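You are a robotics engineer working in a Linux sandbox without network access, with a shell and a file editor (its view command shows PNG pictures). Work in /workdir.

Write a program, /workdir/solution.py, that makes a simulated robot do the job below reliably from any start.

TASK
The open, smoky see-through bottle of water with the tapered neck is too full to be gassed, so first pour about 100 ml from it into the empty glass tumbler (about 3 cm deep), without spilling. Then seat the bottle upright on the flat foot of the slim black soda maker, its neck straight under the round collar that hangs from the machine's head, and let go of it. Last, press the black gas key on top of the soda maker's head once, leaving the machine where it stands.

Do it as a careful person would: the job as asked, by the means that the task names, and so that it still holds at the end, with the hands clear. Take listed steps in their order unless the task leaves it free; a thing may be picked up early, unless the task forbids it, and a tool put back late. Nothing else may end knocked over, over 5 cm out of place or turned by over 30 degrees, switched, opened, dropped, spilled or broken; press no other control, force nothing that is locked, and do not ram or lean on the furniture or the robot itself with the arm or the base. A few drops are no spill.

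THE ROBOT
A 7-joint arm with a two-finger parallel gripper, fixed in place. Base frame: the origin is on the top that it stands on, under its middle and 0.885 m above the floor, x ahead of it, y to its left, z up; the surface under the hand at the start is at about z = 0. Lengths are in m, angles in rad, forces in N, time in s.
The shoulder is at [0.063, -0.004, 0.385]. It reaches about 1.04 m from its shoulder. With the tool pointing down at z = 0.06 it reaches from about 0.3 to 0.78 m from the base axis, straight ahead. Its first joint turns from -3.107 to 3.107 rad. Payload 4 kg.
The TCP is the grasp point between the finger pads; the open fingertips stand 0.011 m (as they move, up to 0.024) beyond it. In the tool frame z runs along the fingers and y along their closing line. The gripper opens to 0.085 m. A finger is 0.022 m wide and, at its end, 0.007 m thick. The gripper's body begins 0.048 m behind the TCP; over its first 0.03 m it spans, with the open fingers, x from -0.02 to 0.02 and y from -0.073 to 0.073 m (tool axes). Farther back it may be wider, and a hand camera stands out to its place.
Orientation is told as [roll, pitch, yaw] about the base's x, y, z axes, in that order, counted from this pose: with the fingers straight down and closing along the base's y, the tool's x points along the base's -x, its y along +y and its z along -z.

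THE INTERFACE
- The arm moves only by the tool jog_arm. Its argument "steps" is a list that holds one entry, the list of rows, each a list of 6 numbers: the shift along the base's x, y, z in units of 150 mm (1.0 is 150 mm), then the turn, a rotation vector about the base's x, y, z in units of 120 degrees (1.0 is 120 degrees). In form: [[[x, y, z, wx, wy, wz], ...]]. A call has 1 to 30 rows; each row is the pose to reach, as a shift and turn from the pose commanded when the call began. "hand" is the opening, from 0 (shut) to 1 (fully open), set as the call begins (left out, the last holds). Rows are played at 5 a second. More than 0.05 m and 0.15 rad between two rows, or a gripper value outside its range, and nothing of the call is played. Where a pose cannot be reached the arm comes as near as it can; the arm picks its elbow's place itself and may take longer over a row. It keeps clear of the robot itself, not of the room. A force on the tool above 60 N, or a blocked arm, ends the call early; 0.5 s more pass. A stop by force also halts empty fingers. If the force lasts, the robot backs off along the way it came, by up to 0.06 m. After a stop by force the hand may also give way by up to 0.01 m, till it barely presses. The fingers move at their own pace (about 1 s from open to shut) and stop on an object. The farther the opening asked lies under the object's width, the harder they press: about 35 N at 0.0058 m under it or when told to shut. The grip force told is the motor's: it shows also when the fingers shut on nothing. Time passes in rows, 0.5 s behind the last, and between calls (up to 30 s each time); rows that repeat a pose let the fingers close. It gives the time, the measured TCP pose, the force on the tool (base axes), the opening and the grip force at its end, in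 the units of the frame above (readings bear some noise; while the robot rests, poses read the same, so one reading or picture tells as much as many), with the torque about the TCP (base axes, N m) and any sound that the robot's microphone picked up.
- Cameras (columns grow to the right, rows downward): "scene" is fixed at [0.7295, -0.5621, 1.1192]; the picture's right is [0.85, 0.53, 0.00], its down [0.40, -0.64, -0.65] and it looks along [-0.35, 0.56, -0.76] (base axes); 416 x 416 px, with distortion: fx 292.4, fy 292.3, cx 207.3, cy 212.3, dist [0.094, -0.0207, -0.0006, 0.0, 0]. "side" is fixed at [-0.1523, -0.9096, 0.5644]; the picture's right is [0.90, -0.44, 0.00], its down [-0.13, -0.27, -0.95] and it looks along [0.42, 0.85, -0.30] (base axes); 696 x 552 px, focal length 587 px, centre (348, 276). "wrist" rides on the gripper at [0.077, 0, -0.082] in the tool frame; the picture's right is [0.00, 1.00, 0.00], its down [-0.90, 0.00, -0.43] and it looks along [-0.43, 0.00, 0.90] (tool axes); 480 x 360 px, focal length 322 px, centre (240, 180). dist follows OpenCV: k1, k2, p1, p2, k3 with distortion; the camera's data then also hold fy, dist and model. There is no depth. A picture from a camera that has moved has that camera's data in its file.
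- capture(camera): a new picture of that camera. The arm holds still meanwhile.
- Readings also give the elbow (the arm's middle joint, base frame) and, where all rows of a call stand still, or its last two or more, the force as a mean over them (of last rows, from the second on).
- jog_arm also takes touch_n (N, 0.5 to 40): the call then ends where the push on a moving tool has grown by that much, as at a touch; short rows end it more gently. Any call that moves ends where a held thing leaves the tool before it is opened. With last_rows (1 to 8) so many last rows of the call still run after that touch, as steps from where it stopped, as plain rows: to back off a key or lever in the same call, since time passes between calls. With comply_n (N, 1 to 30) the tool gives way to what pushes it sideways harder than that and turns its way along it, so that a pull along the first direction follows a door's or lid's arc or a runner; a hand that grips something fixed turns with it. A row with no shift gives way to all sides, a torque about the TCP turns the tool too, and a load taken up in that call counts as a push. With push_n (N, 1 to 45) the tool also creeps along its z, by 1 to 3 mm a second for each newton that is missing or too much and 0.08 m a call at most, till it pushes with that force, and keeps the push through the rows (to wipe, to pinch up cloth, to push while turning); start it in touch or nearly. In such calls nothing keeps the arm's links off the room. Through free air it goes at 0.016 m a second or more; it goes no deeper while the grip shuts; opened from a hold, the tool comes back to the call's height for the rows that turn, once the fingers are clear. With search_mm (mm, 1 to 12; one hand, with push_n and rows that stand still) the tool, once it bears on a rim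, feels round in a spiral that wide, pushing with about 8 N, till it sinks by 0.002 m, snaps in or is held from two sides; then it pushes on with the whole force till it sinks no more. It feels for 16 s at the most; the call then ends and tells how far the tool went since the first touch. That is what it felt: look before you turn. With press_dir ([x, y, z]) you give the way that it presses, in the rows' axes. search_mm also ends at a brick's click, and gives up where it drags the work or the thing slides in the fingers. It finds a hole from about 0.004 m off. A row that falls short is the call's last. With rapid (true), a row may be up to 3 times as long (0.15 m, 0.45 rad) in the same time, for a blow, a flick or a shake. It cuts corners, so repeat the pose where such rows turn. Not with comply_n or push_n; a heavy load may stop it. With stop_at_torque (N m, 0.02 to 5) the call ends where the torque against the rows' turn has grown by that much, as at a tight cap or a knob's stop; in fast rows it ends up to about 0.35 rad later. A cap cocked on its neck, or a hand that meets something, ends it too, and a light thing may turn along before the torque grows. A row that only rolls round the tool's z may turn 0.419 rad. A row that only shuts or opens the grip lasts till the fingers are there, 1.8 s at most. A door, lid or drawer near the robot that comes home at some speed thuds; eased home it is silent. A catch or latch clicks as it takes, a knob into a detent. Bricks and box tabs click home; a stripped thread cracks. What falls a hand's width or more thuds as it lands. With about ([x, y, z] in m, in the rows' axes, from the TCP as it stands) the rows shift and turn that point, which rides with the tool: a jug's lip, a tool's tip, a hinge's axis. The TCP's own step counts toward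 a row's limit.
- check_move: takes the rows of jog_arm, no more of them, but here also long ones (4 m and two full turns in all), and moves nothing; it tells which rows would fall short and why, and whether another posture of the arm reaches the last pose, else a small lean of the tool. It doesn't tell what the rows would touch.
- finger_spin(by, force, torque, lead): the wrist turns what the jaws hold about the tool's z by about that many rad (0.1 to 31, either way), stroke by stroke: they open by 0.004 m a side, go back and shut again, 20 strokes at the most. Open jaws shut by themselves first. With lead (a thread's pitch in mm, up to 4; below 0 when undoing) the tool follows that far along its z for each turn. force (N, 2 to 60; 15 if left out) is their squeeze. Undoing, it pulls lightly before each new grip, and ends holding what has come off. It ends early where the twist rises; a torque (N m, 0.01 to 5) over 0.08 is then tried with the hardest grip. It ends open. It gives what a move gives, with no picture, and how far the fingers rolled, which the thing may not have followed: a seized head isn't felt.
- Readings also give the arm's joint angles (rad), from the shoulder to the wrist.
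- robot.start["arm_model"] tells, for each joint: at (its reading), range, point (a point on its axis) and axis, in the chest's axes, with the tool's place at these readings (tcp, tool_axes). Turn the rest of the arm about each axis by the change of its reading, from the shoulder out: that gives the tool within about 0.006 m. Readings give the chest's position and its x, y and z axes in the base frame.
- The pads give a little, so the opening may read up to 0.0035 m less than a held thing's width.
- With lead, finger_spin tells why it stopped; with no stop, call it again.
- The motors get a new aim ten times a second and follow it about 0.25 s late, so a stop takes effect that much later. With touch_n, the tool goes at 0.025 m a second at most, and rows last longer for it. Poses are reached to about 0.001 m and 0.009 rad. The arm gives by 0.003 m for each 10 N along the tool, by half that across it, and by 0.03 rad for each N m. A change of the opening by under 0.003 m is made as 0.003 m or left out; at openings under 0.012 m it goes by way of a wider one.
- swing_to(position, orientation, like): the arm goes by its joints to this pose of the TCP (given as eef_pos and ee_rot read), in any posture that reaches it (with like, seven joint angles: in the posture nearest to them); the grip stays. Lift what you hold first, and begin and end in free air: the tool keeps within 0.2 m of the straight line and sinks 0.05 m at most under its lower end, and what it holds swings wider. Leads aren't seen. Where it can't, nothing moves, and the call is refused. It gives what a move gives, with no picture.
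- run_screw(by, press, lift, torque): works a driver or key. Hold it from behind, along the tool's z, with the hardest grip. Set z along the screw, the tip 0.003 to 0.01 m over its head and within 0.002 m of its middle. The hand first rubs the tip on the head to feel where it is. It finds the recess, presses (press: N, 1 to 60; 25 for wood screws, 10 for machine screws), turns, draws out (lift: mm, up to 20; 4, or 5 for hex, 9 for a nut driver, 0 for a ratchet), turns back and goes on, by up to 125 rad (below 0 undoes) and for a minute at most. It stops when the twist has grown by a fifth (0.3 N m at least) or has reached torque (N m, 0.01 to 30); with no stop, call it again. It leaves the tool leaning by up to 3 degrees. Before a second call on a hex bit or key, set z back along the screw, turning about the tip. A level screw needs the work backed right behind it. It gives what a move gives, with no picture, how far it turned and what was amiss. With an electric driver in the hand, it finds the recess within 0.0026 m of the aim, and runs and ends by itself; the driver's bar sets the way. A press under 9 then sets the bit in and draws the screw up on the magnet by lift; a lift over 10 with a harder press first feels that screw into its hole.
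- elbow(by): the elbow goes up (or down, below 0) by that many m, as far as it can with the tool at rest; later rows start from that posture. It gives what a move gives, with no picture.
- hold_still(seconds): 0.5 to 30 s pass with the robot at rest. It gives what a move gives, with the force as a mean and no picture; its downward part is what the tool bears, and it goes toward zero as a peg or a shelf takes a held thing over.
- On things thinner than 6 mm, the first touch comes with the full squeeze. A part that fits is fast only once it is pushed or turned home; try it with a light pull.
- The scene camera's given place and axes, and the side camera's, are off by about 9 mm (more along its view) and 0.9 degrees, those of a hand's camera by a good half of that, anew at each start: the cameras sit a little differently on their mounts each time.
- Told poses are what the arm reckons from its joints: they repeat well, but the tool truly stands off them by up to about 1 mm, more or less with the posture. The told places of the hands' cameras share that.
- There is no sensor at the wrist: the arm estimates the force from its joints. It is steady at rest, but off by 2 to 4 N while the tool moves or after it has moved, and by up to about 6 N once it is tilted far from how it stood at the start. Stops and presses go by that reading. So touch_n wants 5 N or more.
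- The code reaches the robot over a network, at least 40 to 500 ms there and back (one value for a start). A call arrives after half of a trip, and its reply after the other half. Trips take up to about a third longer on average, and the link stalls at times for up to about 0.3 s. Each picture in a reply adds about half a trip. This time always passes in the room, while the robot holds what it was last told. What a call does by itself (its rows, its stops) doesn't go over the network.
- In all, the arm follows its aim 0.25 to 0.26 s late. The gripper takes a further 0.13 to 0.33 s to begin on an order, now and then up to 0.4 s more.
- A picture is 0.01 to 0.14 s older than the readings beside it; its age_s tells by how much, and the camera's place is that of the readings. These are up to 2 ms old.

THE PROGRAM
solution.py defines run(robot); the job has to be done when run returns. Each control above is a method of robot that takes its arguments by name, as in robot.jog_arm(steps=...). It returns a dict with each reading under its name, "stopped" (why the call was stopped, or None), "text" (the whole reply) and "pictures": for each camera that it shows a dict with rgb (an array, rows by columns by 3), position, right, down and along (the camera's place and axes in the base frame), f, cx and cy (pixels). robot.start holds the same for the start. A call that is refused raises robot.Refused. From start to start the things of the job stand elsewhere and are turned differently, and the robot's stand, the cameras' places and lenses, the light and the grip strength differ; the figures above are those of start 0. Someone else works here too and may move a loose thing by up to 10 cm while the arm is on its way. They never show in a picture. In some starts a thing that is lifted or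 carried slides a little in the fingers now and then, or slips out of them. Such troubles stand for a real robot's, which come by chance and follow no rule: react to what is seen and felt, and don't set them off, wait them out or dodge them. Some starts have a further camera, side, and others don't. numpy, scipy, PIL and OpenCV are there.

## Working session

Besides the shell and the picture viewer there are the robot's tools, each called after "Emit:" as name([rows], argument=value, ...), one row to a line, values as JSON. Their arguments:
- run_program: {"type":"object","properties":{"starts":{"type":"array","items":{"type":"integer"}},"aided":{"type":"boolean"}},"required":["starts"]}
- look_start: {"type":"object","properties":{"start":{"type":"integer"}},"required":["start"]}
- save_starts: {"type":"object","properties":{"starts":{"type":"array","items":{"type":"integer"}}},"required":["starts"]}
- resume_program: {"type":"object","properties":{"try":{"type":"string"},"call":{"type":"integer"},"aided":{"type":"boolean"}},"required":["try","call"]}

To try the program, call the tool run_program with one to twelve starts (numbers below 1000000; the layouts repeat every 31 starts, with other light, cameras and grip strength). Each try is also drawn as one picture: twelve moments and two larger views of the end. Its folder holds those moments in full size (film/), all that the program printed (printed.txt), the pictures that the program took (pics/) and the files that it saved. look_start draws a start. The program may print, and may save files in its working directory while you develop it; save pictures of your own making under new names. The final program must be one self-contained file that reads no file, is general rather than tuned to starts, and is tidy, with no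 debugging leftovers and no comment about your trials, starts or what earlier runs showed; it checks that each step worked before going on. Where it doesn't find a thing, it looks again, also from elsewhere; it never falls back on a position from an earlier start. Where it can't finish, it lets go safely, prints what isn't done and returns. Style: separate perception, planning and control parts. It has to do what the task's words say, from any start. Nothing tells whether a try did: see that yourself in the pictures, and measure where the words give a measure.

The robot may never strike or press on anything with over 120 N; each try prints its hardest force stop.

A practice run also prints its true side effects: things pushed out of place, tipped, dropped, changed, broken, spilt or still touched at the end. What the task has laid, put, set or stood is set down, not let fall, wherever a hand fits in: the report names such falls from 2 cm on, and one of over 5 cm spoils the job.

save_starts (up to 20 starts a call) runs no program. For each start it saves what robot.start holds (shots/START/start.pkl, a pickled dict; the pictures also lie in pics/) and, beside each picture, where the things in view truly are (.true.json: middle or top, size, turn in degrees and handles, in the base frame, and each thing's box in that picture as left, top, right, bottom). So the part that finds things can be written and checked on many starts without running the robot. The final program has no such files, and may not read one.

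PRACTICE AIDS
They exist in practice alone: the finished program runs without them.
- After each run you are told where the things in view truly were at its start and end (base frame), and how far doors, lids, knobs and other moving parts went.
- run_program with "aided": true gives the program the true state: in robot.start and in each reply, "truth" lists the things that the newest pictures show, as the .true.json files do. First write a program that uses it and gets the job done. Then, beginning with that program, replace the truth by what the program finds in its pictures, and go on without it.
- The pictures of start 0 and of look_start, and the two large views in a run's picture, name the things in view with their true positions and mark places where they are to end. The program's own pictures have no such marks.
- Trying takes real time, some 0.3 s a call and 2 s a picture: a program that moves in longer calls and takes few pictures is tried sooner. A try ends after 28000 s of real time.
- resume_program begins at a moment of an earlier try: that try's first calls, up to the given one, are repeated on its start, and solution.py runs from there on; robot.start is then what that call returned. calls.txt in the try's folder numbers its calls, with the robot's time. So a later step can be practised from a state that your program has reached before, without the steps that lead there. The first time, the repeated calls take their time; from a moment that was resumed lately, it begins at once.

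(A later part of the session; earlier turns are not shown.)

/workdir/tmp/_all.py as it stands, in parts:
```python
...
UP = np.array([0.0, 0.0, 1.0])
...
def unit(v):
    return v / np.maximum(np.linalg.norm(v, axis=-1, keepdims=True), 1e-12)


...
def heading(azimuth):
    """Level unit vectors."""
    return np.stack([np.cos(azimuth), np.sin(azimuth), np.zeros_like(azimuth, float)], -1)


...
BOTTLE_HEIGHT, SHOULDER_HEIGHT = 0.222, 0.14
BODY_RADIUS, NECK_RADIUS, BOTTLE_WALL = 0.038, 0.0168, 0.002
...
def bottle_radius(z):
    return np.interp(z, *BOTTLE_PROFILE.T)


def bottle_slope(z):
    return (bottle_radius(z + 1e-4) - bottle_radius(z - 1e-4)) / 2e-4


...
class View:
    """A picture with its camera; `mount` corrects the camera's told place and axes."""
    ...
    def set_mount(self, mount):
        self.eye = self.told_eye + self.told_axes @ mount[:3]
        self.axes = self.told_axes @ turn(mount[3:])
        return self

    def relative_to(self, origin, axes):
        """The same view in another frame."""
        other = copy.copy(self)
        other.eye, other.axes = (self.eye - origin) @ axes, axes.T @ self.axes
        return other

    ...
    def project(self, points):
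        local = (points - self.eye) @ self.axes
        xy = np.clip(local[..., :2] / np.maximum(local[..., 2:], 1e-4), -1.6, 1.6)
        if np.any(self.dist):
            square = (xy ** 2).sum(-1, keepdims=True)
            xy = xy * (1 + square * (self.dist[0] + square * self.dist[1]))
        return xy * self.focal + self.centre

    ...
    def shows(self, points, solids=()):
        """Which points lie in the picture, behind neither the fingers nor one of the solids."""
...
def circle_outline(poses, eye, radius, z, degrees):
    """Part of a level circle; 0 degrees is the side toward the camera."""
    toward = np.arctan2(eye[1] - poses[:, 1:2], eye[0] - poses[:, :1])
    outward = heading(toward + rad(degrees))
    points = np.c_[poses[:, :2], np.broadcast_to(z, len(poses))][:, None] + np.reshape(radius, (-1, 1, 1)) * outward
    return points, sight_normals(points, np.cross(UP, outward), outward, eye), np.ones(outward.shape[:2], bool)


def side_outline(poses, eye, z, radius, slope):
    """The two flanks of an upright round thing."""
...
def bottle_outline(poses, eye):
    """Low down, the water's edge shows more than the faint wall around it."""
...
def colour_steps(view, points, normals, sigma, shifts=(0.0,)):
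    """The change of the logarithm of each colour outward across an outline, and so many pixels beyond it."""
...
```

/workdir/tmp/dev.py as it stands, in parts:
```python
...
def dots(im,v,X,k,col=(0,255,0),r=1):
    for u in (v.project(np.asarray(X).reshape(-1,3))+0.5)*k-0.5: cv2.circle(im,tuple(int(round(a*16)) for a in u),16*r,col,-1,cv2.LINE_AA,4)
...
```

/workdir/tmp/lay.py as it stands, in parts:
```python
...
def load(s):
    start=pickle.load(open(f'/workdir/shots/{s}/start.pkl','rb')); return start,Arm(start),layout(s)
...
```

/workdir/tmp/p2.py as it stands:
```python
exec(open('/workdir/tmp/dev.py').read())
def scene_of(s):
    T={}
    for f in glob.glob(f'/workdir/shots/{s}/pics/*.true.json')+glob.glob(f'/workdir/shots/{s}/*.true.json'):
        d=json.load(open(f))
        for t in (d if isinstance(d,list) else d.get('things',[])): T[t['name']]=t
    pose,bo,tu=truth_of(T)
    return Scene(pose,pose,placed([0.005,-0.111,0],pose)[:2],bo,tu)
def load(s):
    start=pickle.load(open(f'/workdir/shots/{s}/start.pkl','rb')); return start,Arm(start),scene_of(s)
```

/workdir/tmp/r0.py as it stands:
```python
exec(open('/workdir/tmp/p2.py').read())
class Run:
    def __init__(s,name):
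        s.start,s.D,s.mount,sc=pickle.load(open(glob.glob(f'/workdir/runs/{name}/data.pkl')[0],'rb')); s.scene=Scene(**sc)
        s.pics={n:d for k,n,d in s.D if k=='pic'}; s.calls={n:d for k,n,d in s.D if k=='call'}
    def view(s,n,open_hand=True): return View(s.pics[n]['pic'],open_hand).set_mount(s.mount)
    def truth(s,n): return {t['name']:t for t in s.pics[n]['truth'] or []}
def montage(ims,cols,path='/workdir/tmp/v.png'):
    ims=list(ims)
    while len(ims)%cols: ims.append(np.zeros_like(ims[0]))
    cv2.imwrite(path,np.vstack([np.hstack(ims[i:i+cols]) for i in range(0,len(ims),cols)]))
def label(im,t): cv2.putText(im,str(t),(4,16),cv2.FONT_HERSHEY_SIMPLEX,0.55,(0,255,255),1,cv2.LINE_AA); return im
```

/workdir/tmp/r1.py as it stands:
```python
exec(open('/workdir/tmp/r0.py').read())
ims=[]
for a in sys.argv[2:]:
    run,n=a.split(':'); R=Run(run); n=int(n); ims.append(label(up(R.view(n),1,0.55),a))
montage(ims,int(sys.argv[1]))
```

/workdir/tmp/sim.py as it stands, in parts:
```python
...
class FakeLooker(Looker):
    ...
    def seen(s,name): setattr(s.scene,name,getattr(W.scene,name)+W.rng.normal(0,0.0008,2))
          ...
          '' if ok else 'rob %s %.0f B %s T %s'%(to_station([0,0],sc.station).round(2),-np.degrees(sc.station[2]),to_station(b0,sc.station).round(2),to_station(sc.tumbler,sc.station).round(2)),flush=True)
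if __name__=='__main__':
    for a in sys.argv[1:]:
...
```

```bash
cd /workdir && cat src/c_see3.py; cat tmp/dev.py
```

```text
# Finding the things anywhere on the table.

# Level patches of the drinks station, as (height, x span, y span, weight): dark tops weigh
# more than zero, and the free room about them, through which the table or floor shows, less.
STATION_PATCHES = [(0.41, (-0.11, 0.13), (0.085, 0.31), 2.0), (0.41, (-0.2, -0.15), (0.0, 0.3), -0.5),
                   (0.41, (0.16, 0.2), (0.08, 0.45), -1.0), (0.41, (-0.1, 0.1), (-0.22, -0.16), -0.5),
                   (0.34, (-0.02, 0.11), (-0.02, 0.02), 1.0), (0.34, (-0.33, -0.13), (0.49, 0.64), 1.0),
                   (0.22, (-0.025, 0.035), (-0.14, -0.08), 1.0), (0.22, (-0.03, 0.08), (-0.2, -0.175), -0.7),
                   (0.0, (-0.05, 0.0), (-0.035, 0.035), 1.0), (0.0, (-0.03, 0.04), (-0.14, -0.08), 1.0),
                   (0.0, (-0.3, -0.1), (-0.18, 0.04), -1.5)]
CANISTER_BAY = (0.005, -0.111, 0.0)


def darkness_maps(views, z, step):
    """Per view, how dark a level plane looks, from -1 (like the table) to 1; NaN where unseen."""
    grid, bright = table_grid(step, z), np.percentile([view.rgb[..., 0] for view in views], 80)
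    return np.array([np.where(view.shows(grid), sample(np.clip((0.5 - view.rgb[..., 0] / bright) / 0.15, -1, 1),
                                                       view.project(grid)), np.nan) for view in views])


def station_outline(poses, eye):
    """The soda maker with its neighbours, the canister and the ice maker's lid."""
    bay = poses[:, :2] + (turn(poses[:, 2:] * UP) @ CANISTER_BAY)[:, :2]
    lid = box_outline(poses, eye, (-0.1215, 0.1375), (0.072, 0.325), (0.41, 0.41), 0.0, ("front", "right", "back"))
    return joined(soda_maker_outline(poses, eye), canister_outline(bay, eye), lid)


def find_station(views, step=0.01):
    """The rough pose of the soda maker among its neighbours, or None."""
    layers, margin = {}, 80
    for z in {patch[0] for patch in STATION_PATCHES}:
        maps = darkness_maps(views, z, step)
        layers[z] = np.pad(np.float32(np.nansum(maps, 0) / (np.isfinite(maps).sum(0) + 0.3)), margin)
    grid, peaks = table_grid(step), []
    rows, columns = grid.shape[:2]
    for yaw in np.arange(-np.pi, np.pi, rad(4)):
        score = np.zeros((rows, columns), np.float32)
        for z, x, y, weight in STATION_PATCHES:
            probes = list(itertools.product(np.linspace(*x, 3), np.linspace(*y, 4), [0.0]))
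            for dx, dy, _ in np.rint(placed(probes, (0.0, 0.0, yaw)) / step).astype(int) + margin:
                score += weight / len(probes) * layers[z][dy:dy + rows, dx:dx + columns]
        peaks.append((score.max(), *grid.reshape(-1, 3)[score.argmax(), :2], yaw))
    fits = []
    while peaks and len(fits) < 4:
        pose = np.array(max(peaks)[1:])
        peaks = [peak for peak in peaks if abs(wrap(peak[3] - pose[2])) > 0.15]
        for width, spread in ((0.012, [0.012, 0.012, 0.04]), (0.005, [0.004, 0.004, 0.013])):
            poses = pose + np.array(list(itertools.product(range(-3, 4), repeat=3))) * spread
            scores = outline_scores(views, station_outline, poses, width)
            pose = poses[np.argmax(scores)]
        fits.append((scores.max(), *pose))
    score, *pose = max(fits)
    return fit_outline(views, station_outline, pose, reaches=(4, 3, 2))[0] if score > 0.33 else None


def search_near(views, outline, pose, solids, distance):
    """The best fit of a dark thing within that distance of a pose, and the share of its outline found."""
    shifts = np.arange(-distance, distance + 0.001, 0.007)
    poses = pose + np.array(list(itertools.product(*[shifts, shifts, rad(np.arange(-20, 21, 5))][:len(pose)])))
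    poses = poses[np.argsort(-outline_scores(views, outline, poses, 0.007))[:30]]
    return fit_outline(views, outline, poses[np.argmax(outline_scores(views, outline, poses, 0.007, solids))], solids)


def open_places(grid, solids, radius):
    """Where on the table a thing of this radius can stand within the arm's reach."""
    spots = grid * [1, 1, 0] + 0.01 * UP
    return (distance_to(list(solids) + STAND_SOLIDS, spots) > radius) & (np.linalg.norm(spots, axis=-1) < 0.9)


def best_places(places, scores, least, count=3):
    """The places with the highest scores that lie well apart."""
    chosen = []
    for k in np.argsort(-scores)[:2000]:
        if scores[k] > least and all(np.linalg.norm(places[k] - other) > 0.05 for other in chosen):
            chosen.append(places[k])
    return chosen[:count]


def bottle_candidates(views, solids, step=0.006):
    """Likely places of the bottle, the best first."""
    grid = table_grid(step)
    maps = np.concatenate([darkness_maps(views, z, step) for z in (0.03, 0.1)])
    dark = (np.nansum(maps, 0) > -0.4 * np.isfinite(maps).sum(0)) & open_places(grid, solids, BODY_RADIUS - 0.008)
    places = grid[dark][:, :2]
    if not len(places):
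        return []
    return best_places(places, outline_scores(views, bottle_outline, places, 0.007), 0.2)


def tumbler_candidates(views, solids, step=0.002):
    """Likely places of the tumbler, whose rim is a thin dark ring, the best first."""
    grid = table_grid(step, TUMBLER_HEIGHT - 0.001)
    offsets = np.rint(heading(rad(np.arange(0, 360, 7.5)))[:, :2] * RIM_RADIUS / step).astype(int).reshape(6, -1, 2)
    ridge, count = np.zeros(grid.shape[:2], np.float32), np.zeros(grid.shape[:2], np.float32)
    for view in views:
        size = 2 * int(1.0 / max(view.eye[2] - TUMBLER_HEIGHT, 0.2)) + 3
        closed = cv2.morphologyEx(view.grey, cv2.MORPH_CLOSE, np.ones((size, size)))
        shown = view.shows(grid) & (np.linalg.norm(grid - view.eye, axis=2) < 0.85)
        ridge += shown * sample(np.minimum((1 - view.grey / closed) / 0.25, 1), view.project(grid))
        count += shown
    ridge = ridge / np.maximum(count, 1)
    ridge = cv2.dilate(ridge, np.ones((2, 2))) - blur(ridge, 4)
    sectors = np.sort([np.mean([np.roll(ridge, (-dy, -dx), (0, 1)) for dx, dy in sector], 0) for sector in offsets], 0)
    free = open_places(grid, solids, TUMBLER_RADIUS - 0.008)
    return best_places(grid[free][:, :2], sectors[:5].mean(0)[free], 0.12)


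import sys,pickle,time,glob,json; sys.path.insert(0,'/workdir')
import build
exec(compile(build.source(),'/workdir/tmp/_all.py','exec')); open('/workdir/tmp/_all.py','w').write(build.source())
np.set_printoptions(precision=4,suppress=True,linewidth=200)
def up(v,k,g=0.7):
    im=cv2.resize(v.rgb[:,:,::-1],None,fx=k,fy=k,interpolation=cv2.INTER_CUBIC); return (255*(np.clip(im,0,255)/255.)**g).astype(np.uint8)
def dots(im,v,X,k,col=(0,255,0),r=1):
    for u in (v.project(np.asarray(X).reshape(-1,3))+0.5)*k-0.5: cv2.circle(im,tuple(int(round(a*16)) for a in u),16*r,col,-1,cv2.LINE_AA,4)
def truth_of(T):
    st=T['soda maker stand']; pose=np.array([*st['top'][:2],rad(st['yaw']+90)])
    return pose,np.array(T['soda bottle']['centre'][:2]),np.array(T['tumbler']['centre'][:2])
```

```bash
cd /workdir && python tmp/r1.py 3 022_start53:18 022_start53:30 022_start53:32 022_start54:16 022_start54:18 022_start54:26 022_start55:32 022_start55:48 022_start55:90; grep -n "locate_bottle\|find_standing\|water_level\|search_near bottle\|picture" runs/022_start54/log.txt | head -50 | cut -c1-170;  grep -n "locate_bottle\|find_standing\|water_level\|search_near bottle\|picture" runs/022_start55/log.txt | sed -n 12,60p | cut -c1-170
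```

```text
7:   8.4          . #3 picture wrist  soda bottle [0.602, -0.158, 0.111]  tumbler [0.191, -0.171, 0.046] 
9:  12.2          . #5 picture wrist  soda bottle [0.602, -0.158, 0.111]  tumbler [0.191, -0.171, 0.046] 
11:  14.8          . #7 picture wrist  soda bottle [0.602, -0.158, 0.111]  tumbler [0.191, -0.171, 0.046] 
13:  18.0          . #9 picture wrist  soda bottle [0.602, -0.158, 0.111]  tumbler [0.191, -0.171, 0.046] 
15:  21.9          . #11 picture wrist  soda bottle [0.602, -0.158, 0.111]  tumbler [0.191, -0.171, 0.046] 
17:  25.9          . #13 picture wrist  soda bottle [0.602, -0.158, 0.111]  tumbler [0.191, -0.171, 0.046] 
23:  25.9          > _search  bottle bottle_candidates close_view locate_bottle 
28:  36.3              . #16 picture wrist  soda bottle [0.602, -0.158, 0.111]  tumbler [0.191, -0.171, 0.046] 
31:  36.3              < search_near bottle_outline [0.602, -0.16] 0.0210  = ([0.6027, -0.1591], 0.5800) cpu 0.1
32:  36.3                < water_level   = None cpu 0.0
33:  36.3              < find_standing  [0.602, -0.16] None  = None cpu 0.3
34:  36.3            < locate_bottle    = False cpu 0.3
38:  38.2              . #18 picture wrist  soda bottle [0.602, -0.158, 0.111]  tumbler [0.191, -0.171, 0.046] 
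41:  38.2              < search_near bottle_outline [0.686, -0.136] 0.0210  = ([0.7047, -0.1369], 0.4400) cpu 0.0
42:  38.2                < water_level   = 0.1892 cpu 0.0
43:  38.2                < find_standing  [0.6524, -0.1366] 0.1892  = [0.6526, -0.1365] cpu 0.3
44:  38.2              < find_standing  [0.686, -0.136] None  = [0.6526, -0.1365] cpu 0.6
45:  38.2              < water_level   = 0.1892 cpu 0.0
46:  38.2            < locate_bottle    = True cpu 0.7
52:  44.0              . #20 picture wrist  soda bottle [0.602, -0.158, 0.111]  tumbler [0.191, -0.171, 0.046] 
68:  55.4              . #24 picture wrist  soda bottle [0.602, -0.158, 0.111]  tumbler [0.191, -0.171, 0.046] 
70:  55.4                < search_near bottle_outline [0.6526, -0.1365] 0.0210  = ([0.6319, -0.1253], 0.3400) cpu 0.1
71:  55.4                < find_standing  [0.6526, -0.1365] 0.1892  = None cpu 0.3
72:  55.4              < locate_bottle    = False cpu 0.4
75:  55.4                > _search  bottle bottle_candidates close_view locate_bottle 
78:  58.2                    . #26 picture wrist  soda bottle [0.602, -0.158, 0.111]  tumbler [0.191, -0.171, 0.046] 
81:  58.2                    < search_near bottle_outline [0.6526, -0.1365] 0.0210  = ([0.6367, -0.1043], 0.3600) cpu 0.0
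82:  58.2                    < find_standing  [0.6526, -0.1365] 0.1892  = [0.6217, -0.1225] cpu 0.3
83:  58.2                    < water_level   = 0.1889 cpu 0.0
84:  58.2                  < locate_bottle    = True cpu 0.4
94:  62.9              . #28 picture wrist  soda bottle [0.602, -0.158, 0.111]  tumbler [0.191, -0.171, 0.046] 
96:  62.9                < search_near bottle_outline [0.6217, -0.1225] 0.0210  = ([0.6017, -0.1585], 0.7400) cpu 0.1
97:  62.9                < water_level   = None cpu 0.0
98:  62.9              < locate_bottle    = True cpu 0.1
108:  67.5              . #30 picture wrist  soda bottle [0.602, -0.158, 0.111]  tumbler [0.191, -0.171, 0.046] 
110:  67.5                < search_near bottle_outline [0.6017, -0.1585] 0.0210  = ([0.6023, -0.1585], 0.9200) cpu 0.0
111:  67.5                < water_level   = 0.1182 cpu 0.0
112:  67.5              < locate_bottle    = True cpu 0.1
116:  69.7              . #32 picture wrist  soda bottle [0.602, -0.158, 0.111]  tumbler [0.191, -0.171, 0.046] 
118:  69.7                < search_near bottle_outline [0.6023, -0.1585] 0.0210  = ([0.6017, -0.159], 0.7714) cpu 0.0
119:  69.7                < water_level   = 0.1184 cpu 0.0
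120:  69.7              < locate_bottle    = True cpu 0.1
126:  71.3            . #34 picture wrist  soda bottle [0.602, -0.158, 0.111]  tumbler [0.191, -0.171, 0.046] 
128:  71.3              < search_near bottle_outline [0.6017, -0.159] 0.0210  = ([0.6015, -0.1591], 0.6757) cpu 0.0
129:  71.3              < find_standing  [0.6017, -0.159] 0.1184  = [0.601, -0.1592] cpu 0.3
130:  71.3              < water_level   = 0.1185 cpu 0.0
131:  71.3            < locate_bottle    = True cpu 0.4
135:  77.6              . #38 picture wrist  soda bottle [0.603, -0.158, 0.126] 1 tumbler [0.191, -0.171, 0.046] 
140:  81.3              . #40 picture wrist  soda bottle [0.54, -0.165, 0.127]  tumbler [0.191, -0.171, 0.046] 
146:  85.2              . #42 picture wrist  soda bottle [0.471, -0.174, 0.126]  tumbler [0.191, -0.171, 0.046] 
35:  54.1          . #27 picture wrist  soda bottle [0.279, -0.389, 0.111]  tumbler [0.054, -0.222, 0.046] 
41:  54.1          > _search  bottle bottle_candidates close_view locate_bottle 
48:  70.1              . #32 picture wrist  soda bottle [0.279, -0.389, 0.111]  tumbler [0.054, -0.222, 0.046] 
51:  70.1              < search_near bottle_outline [0.278, -0.394] 0.0210  = ([0.2796, -0.3897], 1.0000) cpu 0.0
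52:  70.1              < water_level   = None cpu 0.0
53:  70.1            < locate_bottle    = False cpu 0.0
57:  72.2              . #34 picture wrist  soda bottle [0.279, -0.389, 0.111]  tumbler [0.054, -0.222, 0.046] 
60:  72.2              < search_near bottle_outline [0.284, -0.388] 0.0210  = ([0.2795, -0.3899], 0.9800) cpu 0.0
61:  72.2              < water_level   = 0.1169 cpu 0.0
62:  72.2            < locate_bottle    = True cpu 0.1
68:  77.1              . #36 picture wrist  soda bottle [0.279, -0.389, 0.111]  tumbler [0.054, -0.222, 0.046] 
88:  96.2              . #44 picture wrist  soda bottle [0.279, -0.389, 0.111]  tumbler [0.054, -0.222, 0.046] 
90:  96.2                < search_near bottle_outline [0.2795, -0.3899] 0.0210  = ([0.2797, -0.3899], 0.8400) cpu 0.0
91:  96.2                < water_level   = 0.1166 cpu 0.0
92:  96.2              < locate_bottle    = True cpu 0.1
96:  98.4              . #46 picture wrist  soda bottle [0.279, -0.389, 0.111]  tumbler [0.054, -0.222, 0.046] 
98:  98.4                < search_near bottle_outline [0.2797, -0.3899] 0.0210  = ([0.2807, -0.3894], 0.7714) cpu 0.0
99:  98.4                < water_level   = 0.1175 cpu 0.0
100:  98.4              < locate_bottle    = True cpu 0.1
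106: 100.0            . #48 picture wrist  soda bottle [0.279, -0.389, 0.111]  tumbler [0.054, -0.222, 0.046] 
108: 100.0              < search_near bottle_outline [0.2807, -0.3894] 0.0210  = ([0.2803, -0.3895], 0.6486) cpu 0.0
109: 100.0              < find_standing  [0.2807, -0.3894] 0.1175  = None cpu 0.4
110: 100.0            < locate_bottle    = False cpu 0.4
117: 102.4          . #50 picture wrist  soda bottle [0.279, -0.389, 0.111]  tumbler [0.054, -0.222, 0.046] 
119: 102.4            < search_near bottle_outline [0.2807, -0.3894] 0.0210  = ([0.2807, -0.3894], 0.7714) cpu 0.0
120: 102.4            < water_level   = 0.1180 cpu 0.0
121: 102.4          < locate_bottle    = True cpu 0.1
130: 107.8            . #52 picture wrist  soda bottle [0.279, -0.389, 0.111]  tumbler [0.054, -0.222, 0.046] 
132: 107.8              < search_near bottle_outline [0.2807, -0.3894] 0.0210  = ([0.2806, -0.3895], 0.6486) cpu 0.0
133: 107.8              < find_standing  [0.2807, -0.3894] 0.1180  = None cpu 0.4
134: 107.8            < locate_bottle    = False cpu 0.4
141: 110.2          . #54 picture wrist  soda bottle [0.279, -0.389, 0.111]  tumbler [0.054, -0.222, 0.046] 
143: 110.2            < search_near bottle_outline [0.2807, -0.3894] 0.0210  = ([0.2807, -0.3891], 0.8000) cpu 0.0
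144: 110.2            < water_level   = 0.1183 cpu 0.0
145: 110.2          < locate_bottle    = True cpu 0.1
154: 116.4            . #56 picture wrist  soda bottle [0.279, -0.389, 0.111]  tumbler [0.054, -0.222, 0.046] 
156: 116.4              < search_near bottle_outline [0.2807, -0.3891] 0.0210  = ([0.2806, -0.3894], 0.7027) cpu 0.0
157: 116.4              < water_level   = None cpu 0.0
158: 116.4            < locate_bottle    = True cpu 0.1
162: 123.0              . #60 picture wrist  soda bottle [0.279, -0.389, 0.124]  tumbler [0.054, -0.222, 0.046] 
168: 126.7              . #62 picture wrist  soda bottle [0.227, -0.358, 0.125]  tumbler [0.054, -0.222, 0.046] 
174: 130.2              . #64 picture wrist  soda bottle [0.182, -0.327, 0.125]  tumbler [0.054, -0.222, 0.046] 
180: 133.6              . #66 picture wrist  soda bottle [0.141, -0.302, 0.126]  tumbler [0.054, -0.222, 0.046] 
193: 143.3          . #71 picture wrist  soda bottle [0.141, -0.302, 0.111]  tumbler [0.054, -0.222, 0.046] 
195: 143.3            < search_near bottle_outline [0.1433, -0.3024] 0.0210  = ([0.1431, -0.3029], 0.8857) cpu 0.0
196: 143.3            < water_level   = 0.1180 cpu 0.0
197: 143.3          < locate_bottle    = True cpu 0.1
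207: 150.8            . #73 picture wrist  soda bottle [0.141, -0.302, 0.111]  tumbler [0.054, -0.222, 0.046] 
209: 150.8              < search_near bottle_outline [0.1431, -0.3029] 0.0210  = ([0.1431, -0.3027], 0.7297) cpu 0.0
```

View /workdir/tmp/v.png

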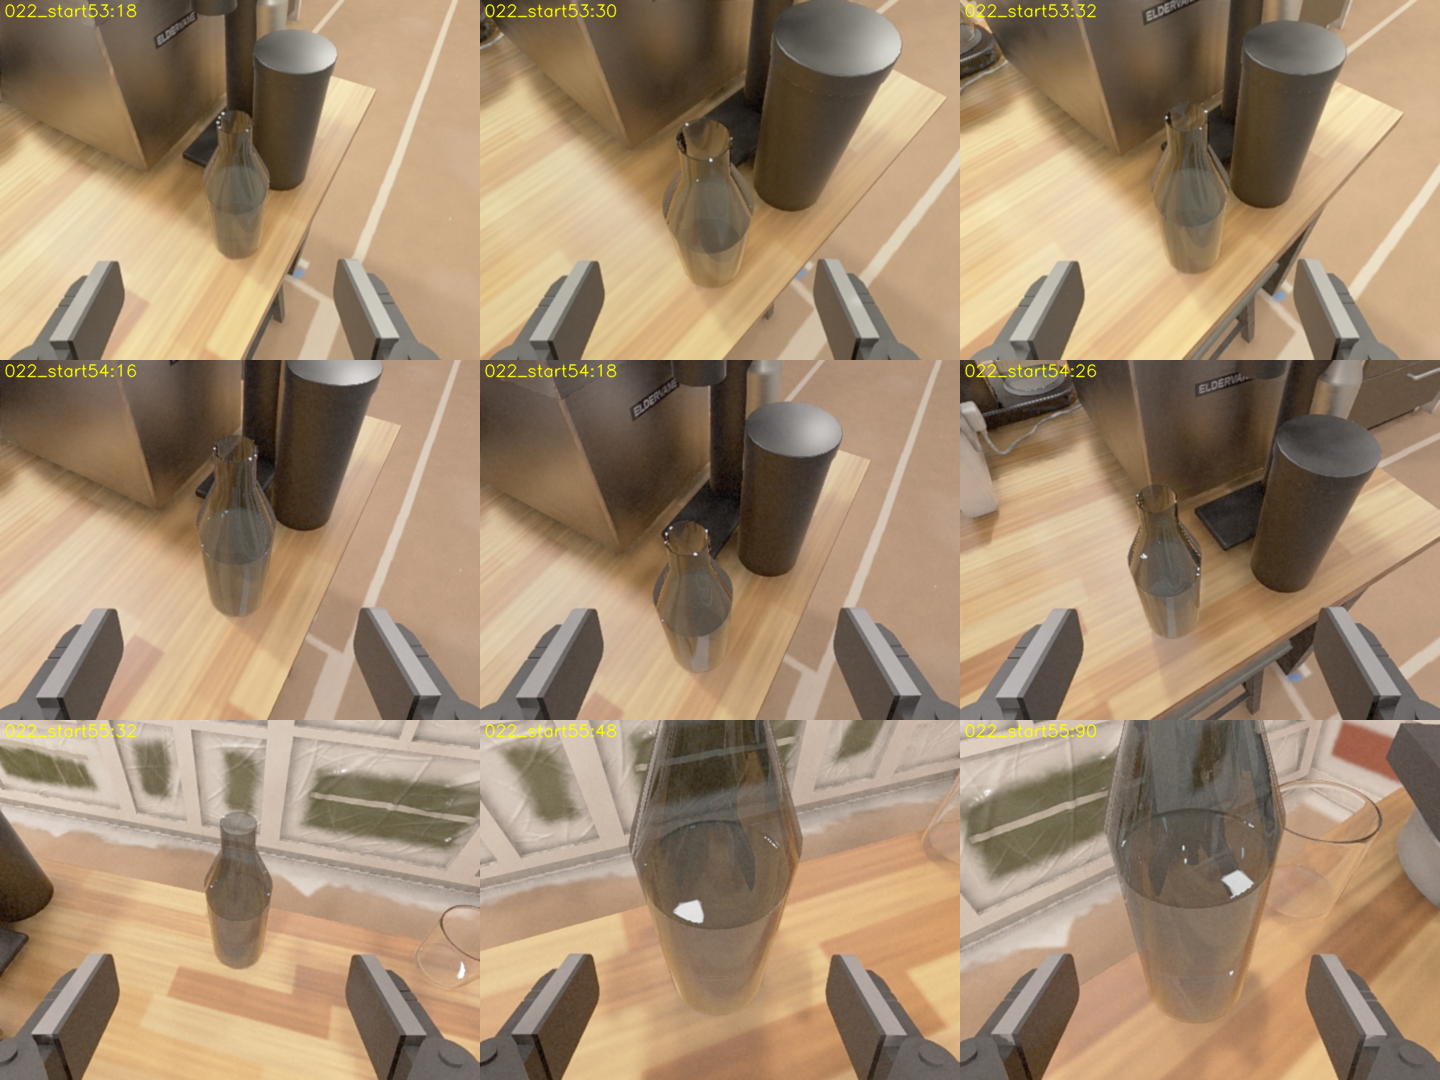

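```bash
cd /workdir && cp -r src tmp/src_022 && cat > tmp/k0.py <<'E'
exec(open('/workdir/tmp/r0.py').read())
ims=[]
for a in sys.argv[2:]:
    run,n=a.split(':'); R=Run(run); n=int(n); v=R.view(n); c=np.array(R.truth(n)['soda bottle']['centre'])
    v=v.relative_to((c[2]-0.111)*UP,np.eye(3))
    P=bottle_outline(c[None,:2],v.eye)[0][0]; uv=v.project(P); m=(uv.min(0)+uv.max(0))/2; h=np.ptp(uv[:,1])/2*1.15
    k=300/h; im=up(v,k,0.5); 
    im0=im.copy(); dots(im,v,P,k)
    M=np.float32([[1,0,180-m[0]*k],[0,1,300-m[1]*k]])
    ims.append(label(cv2.warpAffine(im,M,(360,600)),a))
montage(ims,int(sys.argv[1]))
E
python tmp/k0.py 4 022_start53:18 022_start53:30 022_start53:32 022_start54:16 022_start54:18 022_start54:26 022_start55:48 022_start55:90; nproc; free -g
```

```text
2
               total        used        free      shared  buff/cache   available
Mem:               3           0           3           0           0           3
Swap:              0           0           0
```

View /workdir/tmp/v.png

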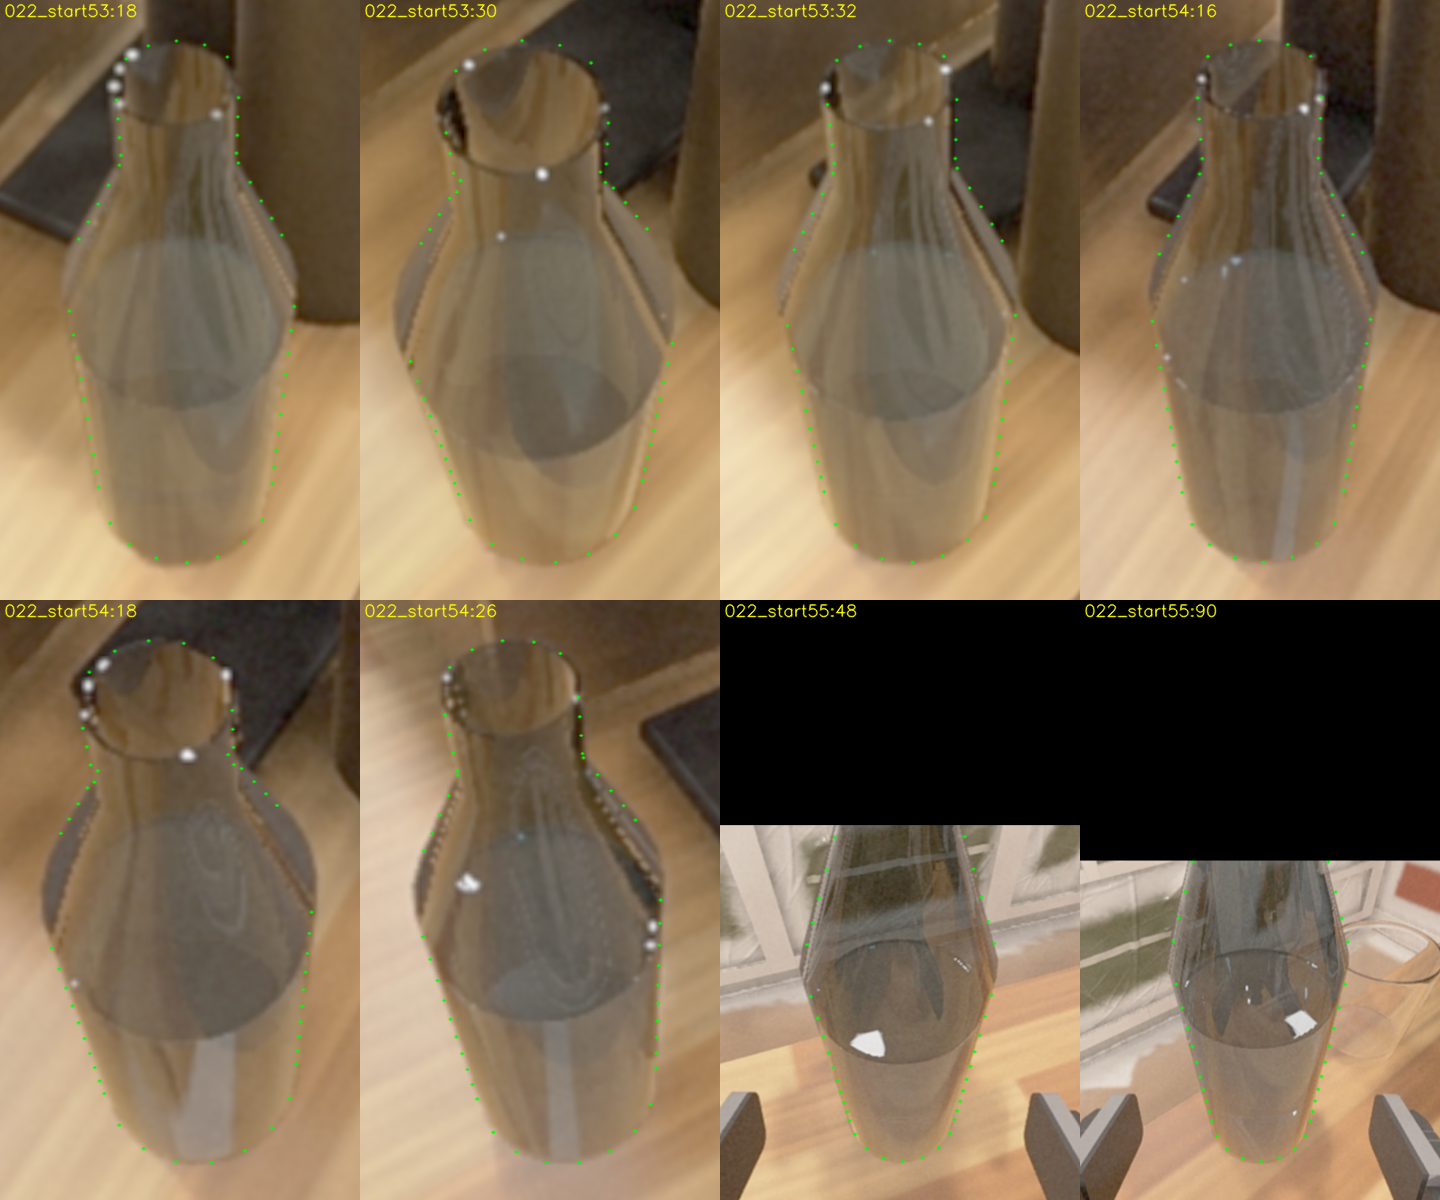

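```bash
cd /workdir && cat > tmp/k1.py <<'E'
"""collect views of the standing bottle with truth"""
exec(open('/workdir/tmp/r0.py').read())
import re,os
os.makedirs('/workdir/tmp/ds',exist_ok=True)
index=[]
for d in sorted(glob.glob('/workdir/runs/0*')):
    name=os.path.basename(d)
    if not os.path.exists(d+'/data.pkl') or not os.path.exists(d+'/log.txt'): continue
    try: R=Run(name)
    except Exception as e: print(name,'skip',e); continue
    L=open(d+'/log.txt').read().split('\n'); used={}; n=None; lv={}; first=None; poured=10**9
    for line in L:
        m=re.search(r'#(\d+) picture',line)
        if m: n=int(m.group(1))
        if '< locate_bottle' in line: used[n]='True' in line
        if '> pour_out' in line or '> pour_portions' in line: poured=min(poured,n)
    out=[]; seen=[]
    for n,p in sorted(R.pics.items()):
        if p.get('camera','wrist')!='wrist' or p.get('grip') or not p['truth']: continue
        T=R.truth(n).get('soda bottle')
        if not T or T.get('tilt',0)>1: continue
        c=np.array(T['centre']); g=c[2]-0.111
        if not (abs(g)<0.0015 or abs(g-0.016)<0.0015): continue
        prev=[k for k in R.calls if k<n]
        if prev and R.calls[max(prev)]['opening']<0.08: continue
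        v=R.view(n); dist=np.linalg.norm(v.eye-c)
        P=bottle_outline(c[None,:2],v.eye)[0][0]+g*UP
        sh=v.shows(P).mean()
        if dist>0.75 or (sh<0.8 and n not in used): continue
        if any(np.linalg.norm(v.eye-e)<0.012 and np.linalg.norm(c-cc)<0.005 for e,cc in seen): continue
        seen.append((v.eye,c))
        out.append(dict(run=name,n=n,pic={k:p['pic'][k] for k in ('rgb','position','right','down','along','f','cx','cy')},mount=R.mount,xy=c[:2],ground=0.016*(g>0.008),dist=dist,used=used.get(n),shown=sh,after=n>poured,scene=dict(vars(R.scene))))
    if out: pickle.dump(out,open(f'/workdir/tmp/ds/{name}.pkl','wb'))
    print(name,len(out),sum(o['used'] is not None for o in out),end='; ')
E
python tmp/k1.py; du -sh tmp/ds; df -h /workdir | tail -1
```

```text
006_start0 skip not enough values to unpack (expected 4, got 2)
007_start0 skip not enough values to unpack (expected 4, got 2)
007_start1 skip not enough values to unpack (expected 4, got 2)
007_start2 skip not enough values to unpack (expected 4, got 2)
007_start3 skip not enough values to unpack (expected 4, got 2)
007_start5 skip not enough values to unpack (expected 4, got 2)
007_start6 skip not enough values to unpack (expected 4, got 2)
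008_start0 16 14; 009_start0 15 12; 009_start16 0 0; 009_start7 8 7; 009_start9 31 28; 010_start0 14 13; 010_start16 16 13; 011_start1 21 20; 011_start2 12 11; 011_start3 11 9; 011_start5 15 13; 011_start8 14 11; 011_start9 13 11; 012_start10 16 13; 012_start11 15 13; 012_start12 11 9; 012_start4 17 16; 012_start6 15 13; 012_start7 14 13; 013_start13 20 17; 013_start14 15 13; 013_start15 12 11; 013_start17 15 13; 013_start18 16 13; 013_start19 13 11; 014_start31 7 6; 014_start34 11 9; 014_start39 28 19; 014_start40 13 11; 014_start42 17 15; 014_start44 14 11; 015_start31 17 16; 015_start32 15 13; 015_start33 13 12; 015_start35 28 27; 015_start36 19 15; 015_start37 13 11; 016_start31 18 17; 016_start33 12 11; 016_start35 14 13; 016_start36 15 13; 016_start38 14 13; 016_start41 16 14; 016_start43 11 9; 016_start45 13 11; 017_start46 22 20; 017_start47 24 21; 017_start48 21 19; 017_start49 29 25; 017_start50 26 23; 018_start47 30 23; 018_start50 30 26; 018_start62 24 21; 018_start69 22 20; 019_start63 13 12; 019_start64 28 25; 019_start65 11 9; 019_start67 21 19; 019_start70 14 11; 019_start71 13 11; 019_start72 13 11; 019_start73 15 13; 019_start75 14 11; 019_start76 15 13; 022_start101 14 11; 022_start103 14 11; 022_start52 14 11; 022_start53 34 30; 022_start54 20 18; 022_start55 16 14; 580M	tmp/ds
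/dev/vda        252G  5.8G   76G   8% /
```

```bash
cd /workdir && cat > tmp/kf.py <<'E'
exec(open('/workdir/tmp/r0.py').read())
PARTS=['low','body','bodyin','cone','neck','ears','botnear','botfar','mouthnear','mouthfar']
FEATS=['dark','dark2','edge','warm','warm2','line','out','in']
def parts(places,eye):
    inner=BODY_RADIUS-BOTTLE_WALL
    def fl(z,d): return side_outline(places,eye,z,bottle_radius(z)-d,bottle_slope(z))
    flank=np.degrees(np.arccos(np.clip(BODY_RADIUS/np.hypot(*(eye[:2]-places.mean(0))),-1,1)))
    cone=np.degrees(np.arccos(np.clip((BODY_RADIUS-0.424*(eye[2]-SHOULDER_HEIGHT))/np.hypot(*(eye[:2]-places.mean(0))),-1,1)))
    a=np.linspace(flank,cone,7)[1:-1]
    return [fl(np.linspace(0.008,0.07,8),BOTTLE_WALL),fl(np.linspace(0.06,0.137,9),0.0002),fl(np.linspace(0.075,0.137,7),BOTTLE_WALL),fl(np.linspace(0.142,0.187,8),0.0002),fl(np.linspace(0.193,0.219,5),0.0002),
        circle_outline(places,eye,BODY_RADIUS-0.0002,SHOULDER_HEIGHT,np.r_[a,-a]),
        circle_outline(places,eye,inner,0.0035,np.linspace(-65,65,14)),
        circle_outline(places,eye,inner,0.0035,np.linspace(125,235,10)),
        circle_outline(places,eye,NECK_RADIUS-0.001,BOTTLE_HEIGHT,np.linspace(-65,65,10)),
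        circle_outline(places,eye,NECK_RADIUS-0.0005,BOTTLE_HEIGHT,np.linspace(115,245,10))]
def feats(view,places,sigma):
    out=[]
    for points,normals,used in parts(places,view.eye):
        s,so,si,a,b=colour_steps(view,points,normals,sigma,(0,3.5*sigma,-3.5*sigma,1.5*sigma,-1.5*sigma))
        g=s.mean(-1); w=s[...,0]-s[...,2]; nn=lambda x:np.sqrt((x*x).sum(-1))
        F=[np.clip(g/0.1,-1,1),np.clip(g/0.35,-1,1),np.minimum(nn(s)/0.12,1),np.clip(w/0.05,-1,1),np.clip(w/0.2,-1,1),np.clip(np.minimum(a.mean(-1),-b.mean(-1))/0.08,0,1),np.minimum(nn(so)/0.15,1),np.minimum(nn(si)/0.15,1)]
        u=used&view.shows(points)
        out.append(np.stack([(f*u).sum(1)/(u.sum(1)+0.1*u.shape[1]) for f in F],-1))
    return np.stack(out,1)
def mk(o): return View(o['pic']).set_mount(o['mount']).relative_to(o['ground']*UP,np.eye(3))
def dataset(pat='*'):
    for f in sorted(glob.glob(f'/workdir/tmp/ds/{pat}.pkl')):
        yield from pickle.load(open(f,'rb'))
E
cat > tmp/k2.py <<'E'
exec(open('/workdir/tmp/kf.py').read())
cv2.setNumThreads(1)
half=int(sys.argv[1]); rng=np.random.default_rng(half); out=[]
g=np.arange(-0.0025,0.00251,0.0007); pos=np.array([p for p in itertools.product(g,g) if np.hypot(*p)<0.0027])
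for i,o in enumerate(dataset()):
    if i%2!=half or o['dist']>0.55: continue
    v=mk(o)
    r=np.r_[rng.uniform(0.004,0.012,300),rng.uniform(0.012,0.04,600),rng.uniform(0.04,0.12,400)]; a=rng.uniform(0,7,len(r))
    along=unit(o['xy']-v.eye[:2]); t=rng.uniform(0.004,0.05,300)*rng.choice([-1,1],300)
    d=np.vstack([pos,r[:,None]*heading(a)[:,:2],t[:,None]*along+rng.normal(0,0.001,(300,1))*along[::-1]*[1,-1]])
    F=feats(v,o['xy']+d,1.0)
    out.append(dict(run=o['run'],n=o['n'],d=d.astype(np.float32),F=F.astype(np.float16),dist=o['dist'],used=o['used'],npos=len(pos)))
pickle.dump(out,open(f'/workdir/tmp/F{half}.pkl','wb')); print(len(out))
E
time (OMP_NUM_THREADS=1 python tmp/k2.py 0 & OMP_NUM_THREADS=1 python tmp/k2.py 1; wait)
```

```text
513
518
real	1m28.877s
user	2m51.114s
sys	0m3.568s
```

```bash
cd /workdir && cat > tmp/k3.py <<'E'
import pickle,numpy as np,sys
from scipy.optimize import minimize
from scipy.special import logsumexp
np.set_printoptions(precision=2,suppress=True,linewidth=200)
PARTS=['low','body','bodyin','cone','neck','ears','botnear','botfar','mouthnear','mouthfar']
FEATS=['dark','dark2','edge','warm','warm2','line','out','in']
D=pickle.load(open('/workdir/tmp/F0.pkl','rb'))+pickle.load(open('/workdir/tmp/F1.pkl','rb'))
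npos=D[0]['npos']; err=np.array([np.hypot(*o['d'].T) for o in D])
X=np.empty((len(D),len(D[0]['F']),D[0]['F'][0].size),np.float32)
for i,o in enumerate(D): X[i]=o.pop('F').reshape(X.shape[1:])
runs=np.array([o['run'] for o in D]); used=np.array([o['used'] is not None for o in D])
neg=err>0.005; far=err>0.008
def fit(sel,mask,l2=2e-5,l1=0,w0=None):
    Xs=np.ascontiguousarray(X[sel][:,:,mask]); N=neg[sel]; Fa=far[sel]
    def f(p):
        w=p[:-1]; tau=p[-1]; s=Xs@w.astype(np.float32)
        lp=logsumexp(s[:,:npos],1); sn=np.where(N,s,-1e9); ln=logsumexp(sn,1); sf=np.where(Fa,s,-1e9); lf=logsumexp(sf,1)
        a=logsumexp([lp,ln,np.full(len(s),tau)],0); b=np.logaddexp(lf,tau)
        loss=(a-lp+b-tau).mean()+l2*(w@w)+l1*np.sqrt(w*w+0.01).sum()
        G=np.exp(sn-a[:,None])+np.exp(sf-b[:,None]); G[:,:npos]=np.exp(s[:,:npos]-a[:,None])-np.exp(s[:,:npos]-lp[:,None])
        g=G.astype(np.float32).reshape(-1)@Xs.reshape(-1,len(w))/len(s)+2*l2*w+l1*w/np.sqrt(w*w+0.01)
        return loss,np.r_[g,(np.exp(tau-a)+np.exp(tau-b)-1).mean()]
    r=minimize(f,np.zeros(mask.sum()+1) if w0 is None else np.r_[w0[0][mask],w0[1]],jac=True,method='L-BFGS-B',options=dict(maxiter=120))
    w=np.zeros(X.shape[2]); w[mask]=r.x[:-1]; return w,r.x[-1],r.fun
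def report(w,tau,sel,show=6):
    s=X@w.astype(np.float32); p=s[:,:npos].max(1); n=np.where(far,s,-1e9).max(1); n5=np.where(neg,s,-1e9).max(1)
    k=np.flatnonzero(sel)
    print('n',len(k),'wrong>5mm',(n5>p)[k].sum(),'wrong>8',(n>p)[k].sum(),'tau %.1f'%tau,'pos pct',np.percentile(p[k],[0,0.5,1,2,5,50]),'neg pct',np.percentile(n[k],[50,95,98,99,99.5,100]))
    for i in k[np.argsort((p-n)[k])[:show]]: print('   ',D[i]['run'],D[i]['n'],'%.2f'%D[i]['dist'],D[i]['used'],'pos %.1f neg %.1f at %.0f mm'%(p[i],n[i],1000*err[i][np.where(far[i],s[i],-1e9).argmax()]))
def table(w):
    print(' '*10+''.join('%7s'%f for f in FEATS))
    for p,r in zip(PARTS,w.reshape(len(PARTS),-1)): print('%-10s'%p+''.join('%7.1f'%x for x in r))
if __name__=='__main__':
    test=np.array([r.startswith('022') or r.startswith('019') for r in runs])
    m=np.ones(X.shape[2],bool)
    w,tau,l=fit(~test&used,m,l2=2e-4); print(l); table(w); report(w,tau,~test&used); report(w,tau,test&used,12); report(w,tau,~used)
E
time python tmp/k3.py
```

```text
0.2985368189747986
             dark  dark2   edge   warm  warm2   line    out     in
low          -0.8   -1.6    1.5   -0.4   -1.2   -0.2   -4.5    1.5
body         -0.4   -1.4    0.5   -2.2    0.8   -1.0   -5.8    1.2
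bodyin        1.7    3.0   -0.4    0.9    4.2    1.7    3.5   -1.6
cone         -0.7    0.5    2.5    0.6   -0.2   -2.1   -2.1    1.7
neck         -0.3   -1.5    0.4   -0.5   -0.6   -0.1   -2.4    0.0
ears         -0.2    1.2    2.5   -0.1    1.6   -0.7   -1.4   -0.2
botnear      -1.1    3.1   11.5   -1.3    1.0   -1.4    1.2   -1.9
botfar        0.1   -0.3   -2.1   -0.7   -0.2    0.0   -2.5   -2.3
mouthnear    -1.5   -2.1    2.1   -1.4   -1.8    2.2   -2.2   -0.8
mouthfar      0.1    2.0    4.1    0.4    0.6    0.3   -0.7   -3.0
n 780 wrong>5mm 8 wrong>8 4 tau 14.6 pos pct [ 0.    0.   10.08 12.72 13.62 18.06] neg pct [ 8.85 11.21 12.06 12.96 13.54 16.28]
    014_start39 45 0.34 False pos 0.0 neg 10.0 at 114 mm
    015_start35 53 0.29 False pos 0.0 neg 7.5 at 92 mm
    015_start35 64 0.27 False pos 0.0 neg 4.9 at 118 mm
    015_start35 51 0.28 False pos 0.0 neg 1.5 at 114 mm
    015_start36 24 0.45 False pos 0.0 neg 0.0 at 8 mm
    015_start35 60 0.33 False pos 0.0 neg 0.0 at 8 mm
n 230 wrong>5mm 1 wrong>8 0 tau 14.6 pos pct [ 0.    0.    2.86 10.79 12.98 16.84] neg pct [ 8.51 10.71 11.19 11.44 12.04 12.19]
    022_start53 98 0.35 False pos 0.0 neg 0.0 at 8 mm
    022_start53 132 0.29 False pos 0.0 neg 0.0 at 10 mm
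    022_start53 134 0.36 False pos 0.0 neg 0.0 at 8 mm
    022_start52 51 0.16 True pos 10.2 neg 7.9 at 67 mm
    022_start53 83 0.42 False pos 11.2 neg 8.8 at 21 mm
    022_start53 85 0.37 False pos 9.9 neg 7.4 at 20 mm
    022_start53 36 0.33 True pos 13.0 neg 10.3 at 8 mm
    022_start53 40 0.38 True pos 14.1 neg 10.8 at 15 mm
    022_start103 17 0.38 True pos 12.3 neg 8.8 at 11 mm
    022_start53 53 0.29 False pos 14.3 neg 10.7 at 92 mm
    019_start73 176 0.19 True pos 13.8 neg 10.1 at 107 mm
    019_start72 24 0.29 True pos 13.1 neg 9.4 at 115 mm
n 21 wrong>5mm 2 wrong>8 1 tau 14.6 pos pct [10.87 11.42 11.98 13.08 16.39 20.03] neg pct [ 9.36 11.7  11.86 11.91 11.93 11.96]
    016_start38 3 0.55 None pos 10.9 neg 11.5 at 8 mm
    009_start0 72 0.33 None pos 17.6 neg 12.0 at 8 mm
    018_start62 60 0.35 None pos 18.1 neg 11.7 at 46 mm
    018_start50 62 0.38 None pos 18.8 neg 11.4 at 8 mm
    018_start50 60 0.35 None pos 17.3 neg 9.0 at 46 mm
    018_start69 65 0.35 None pos 17.3 neg 8.7 at 9 mm
real	0m12.382s
user	0m19.380s
sys	0m2.472s
```

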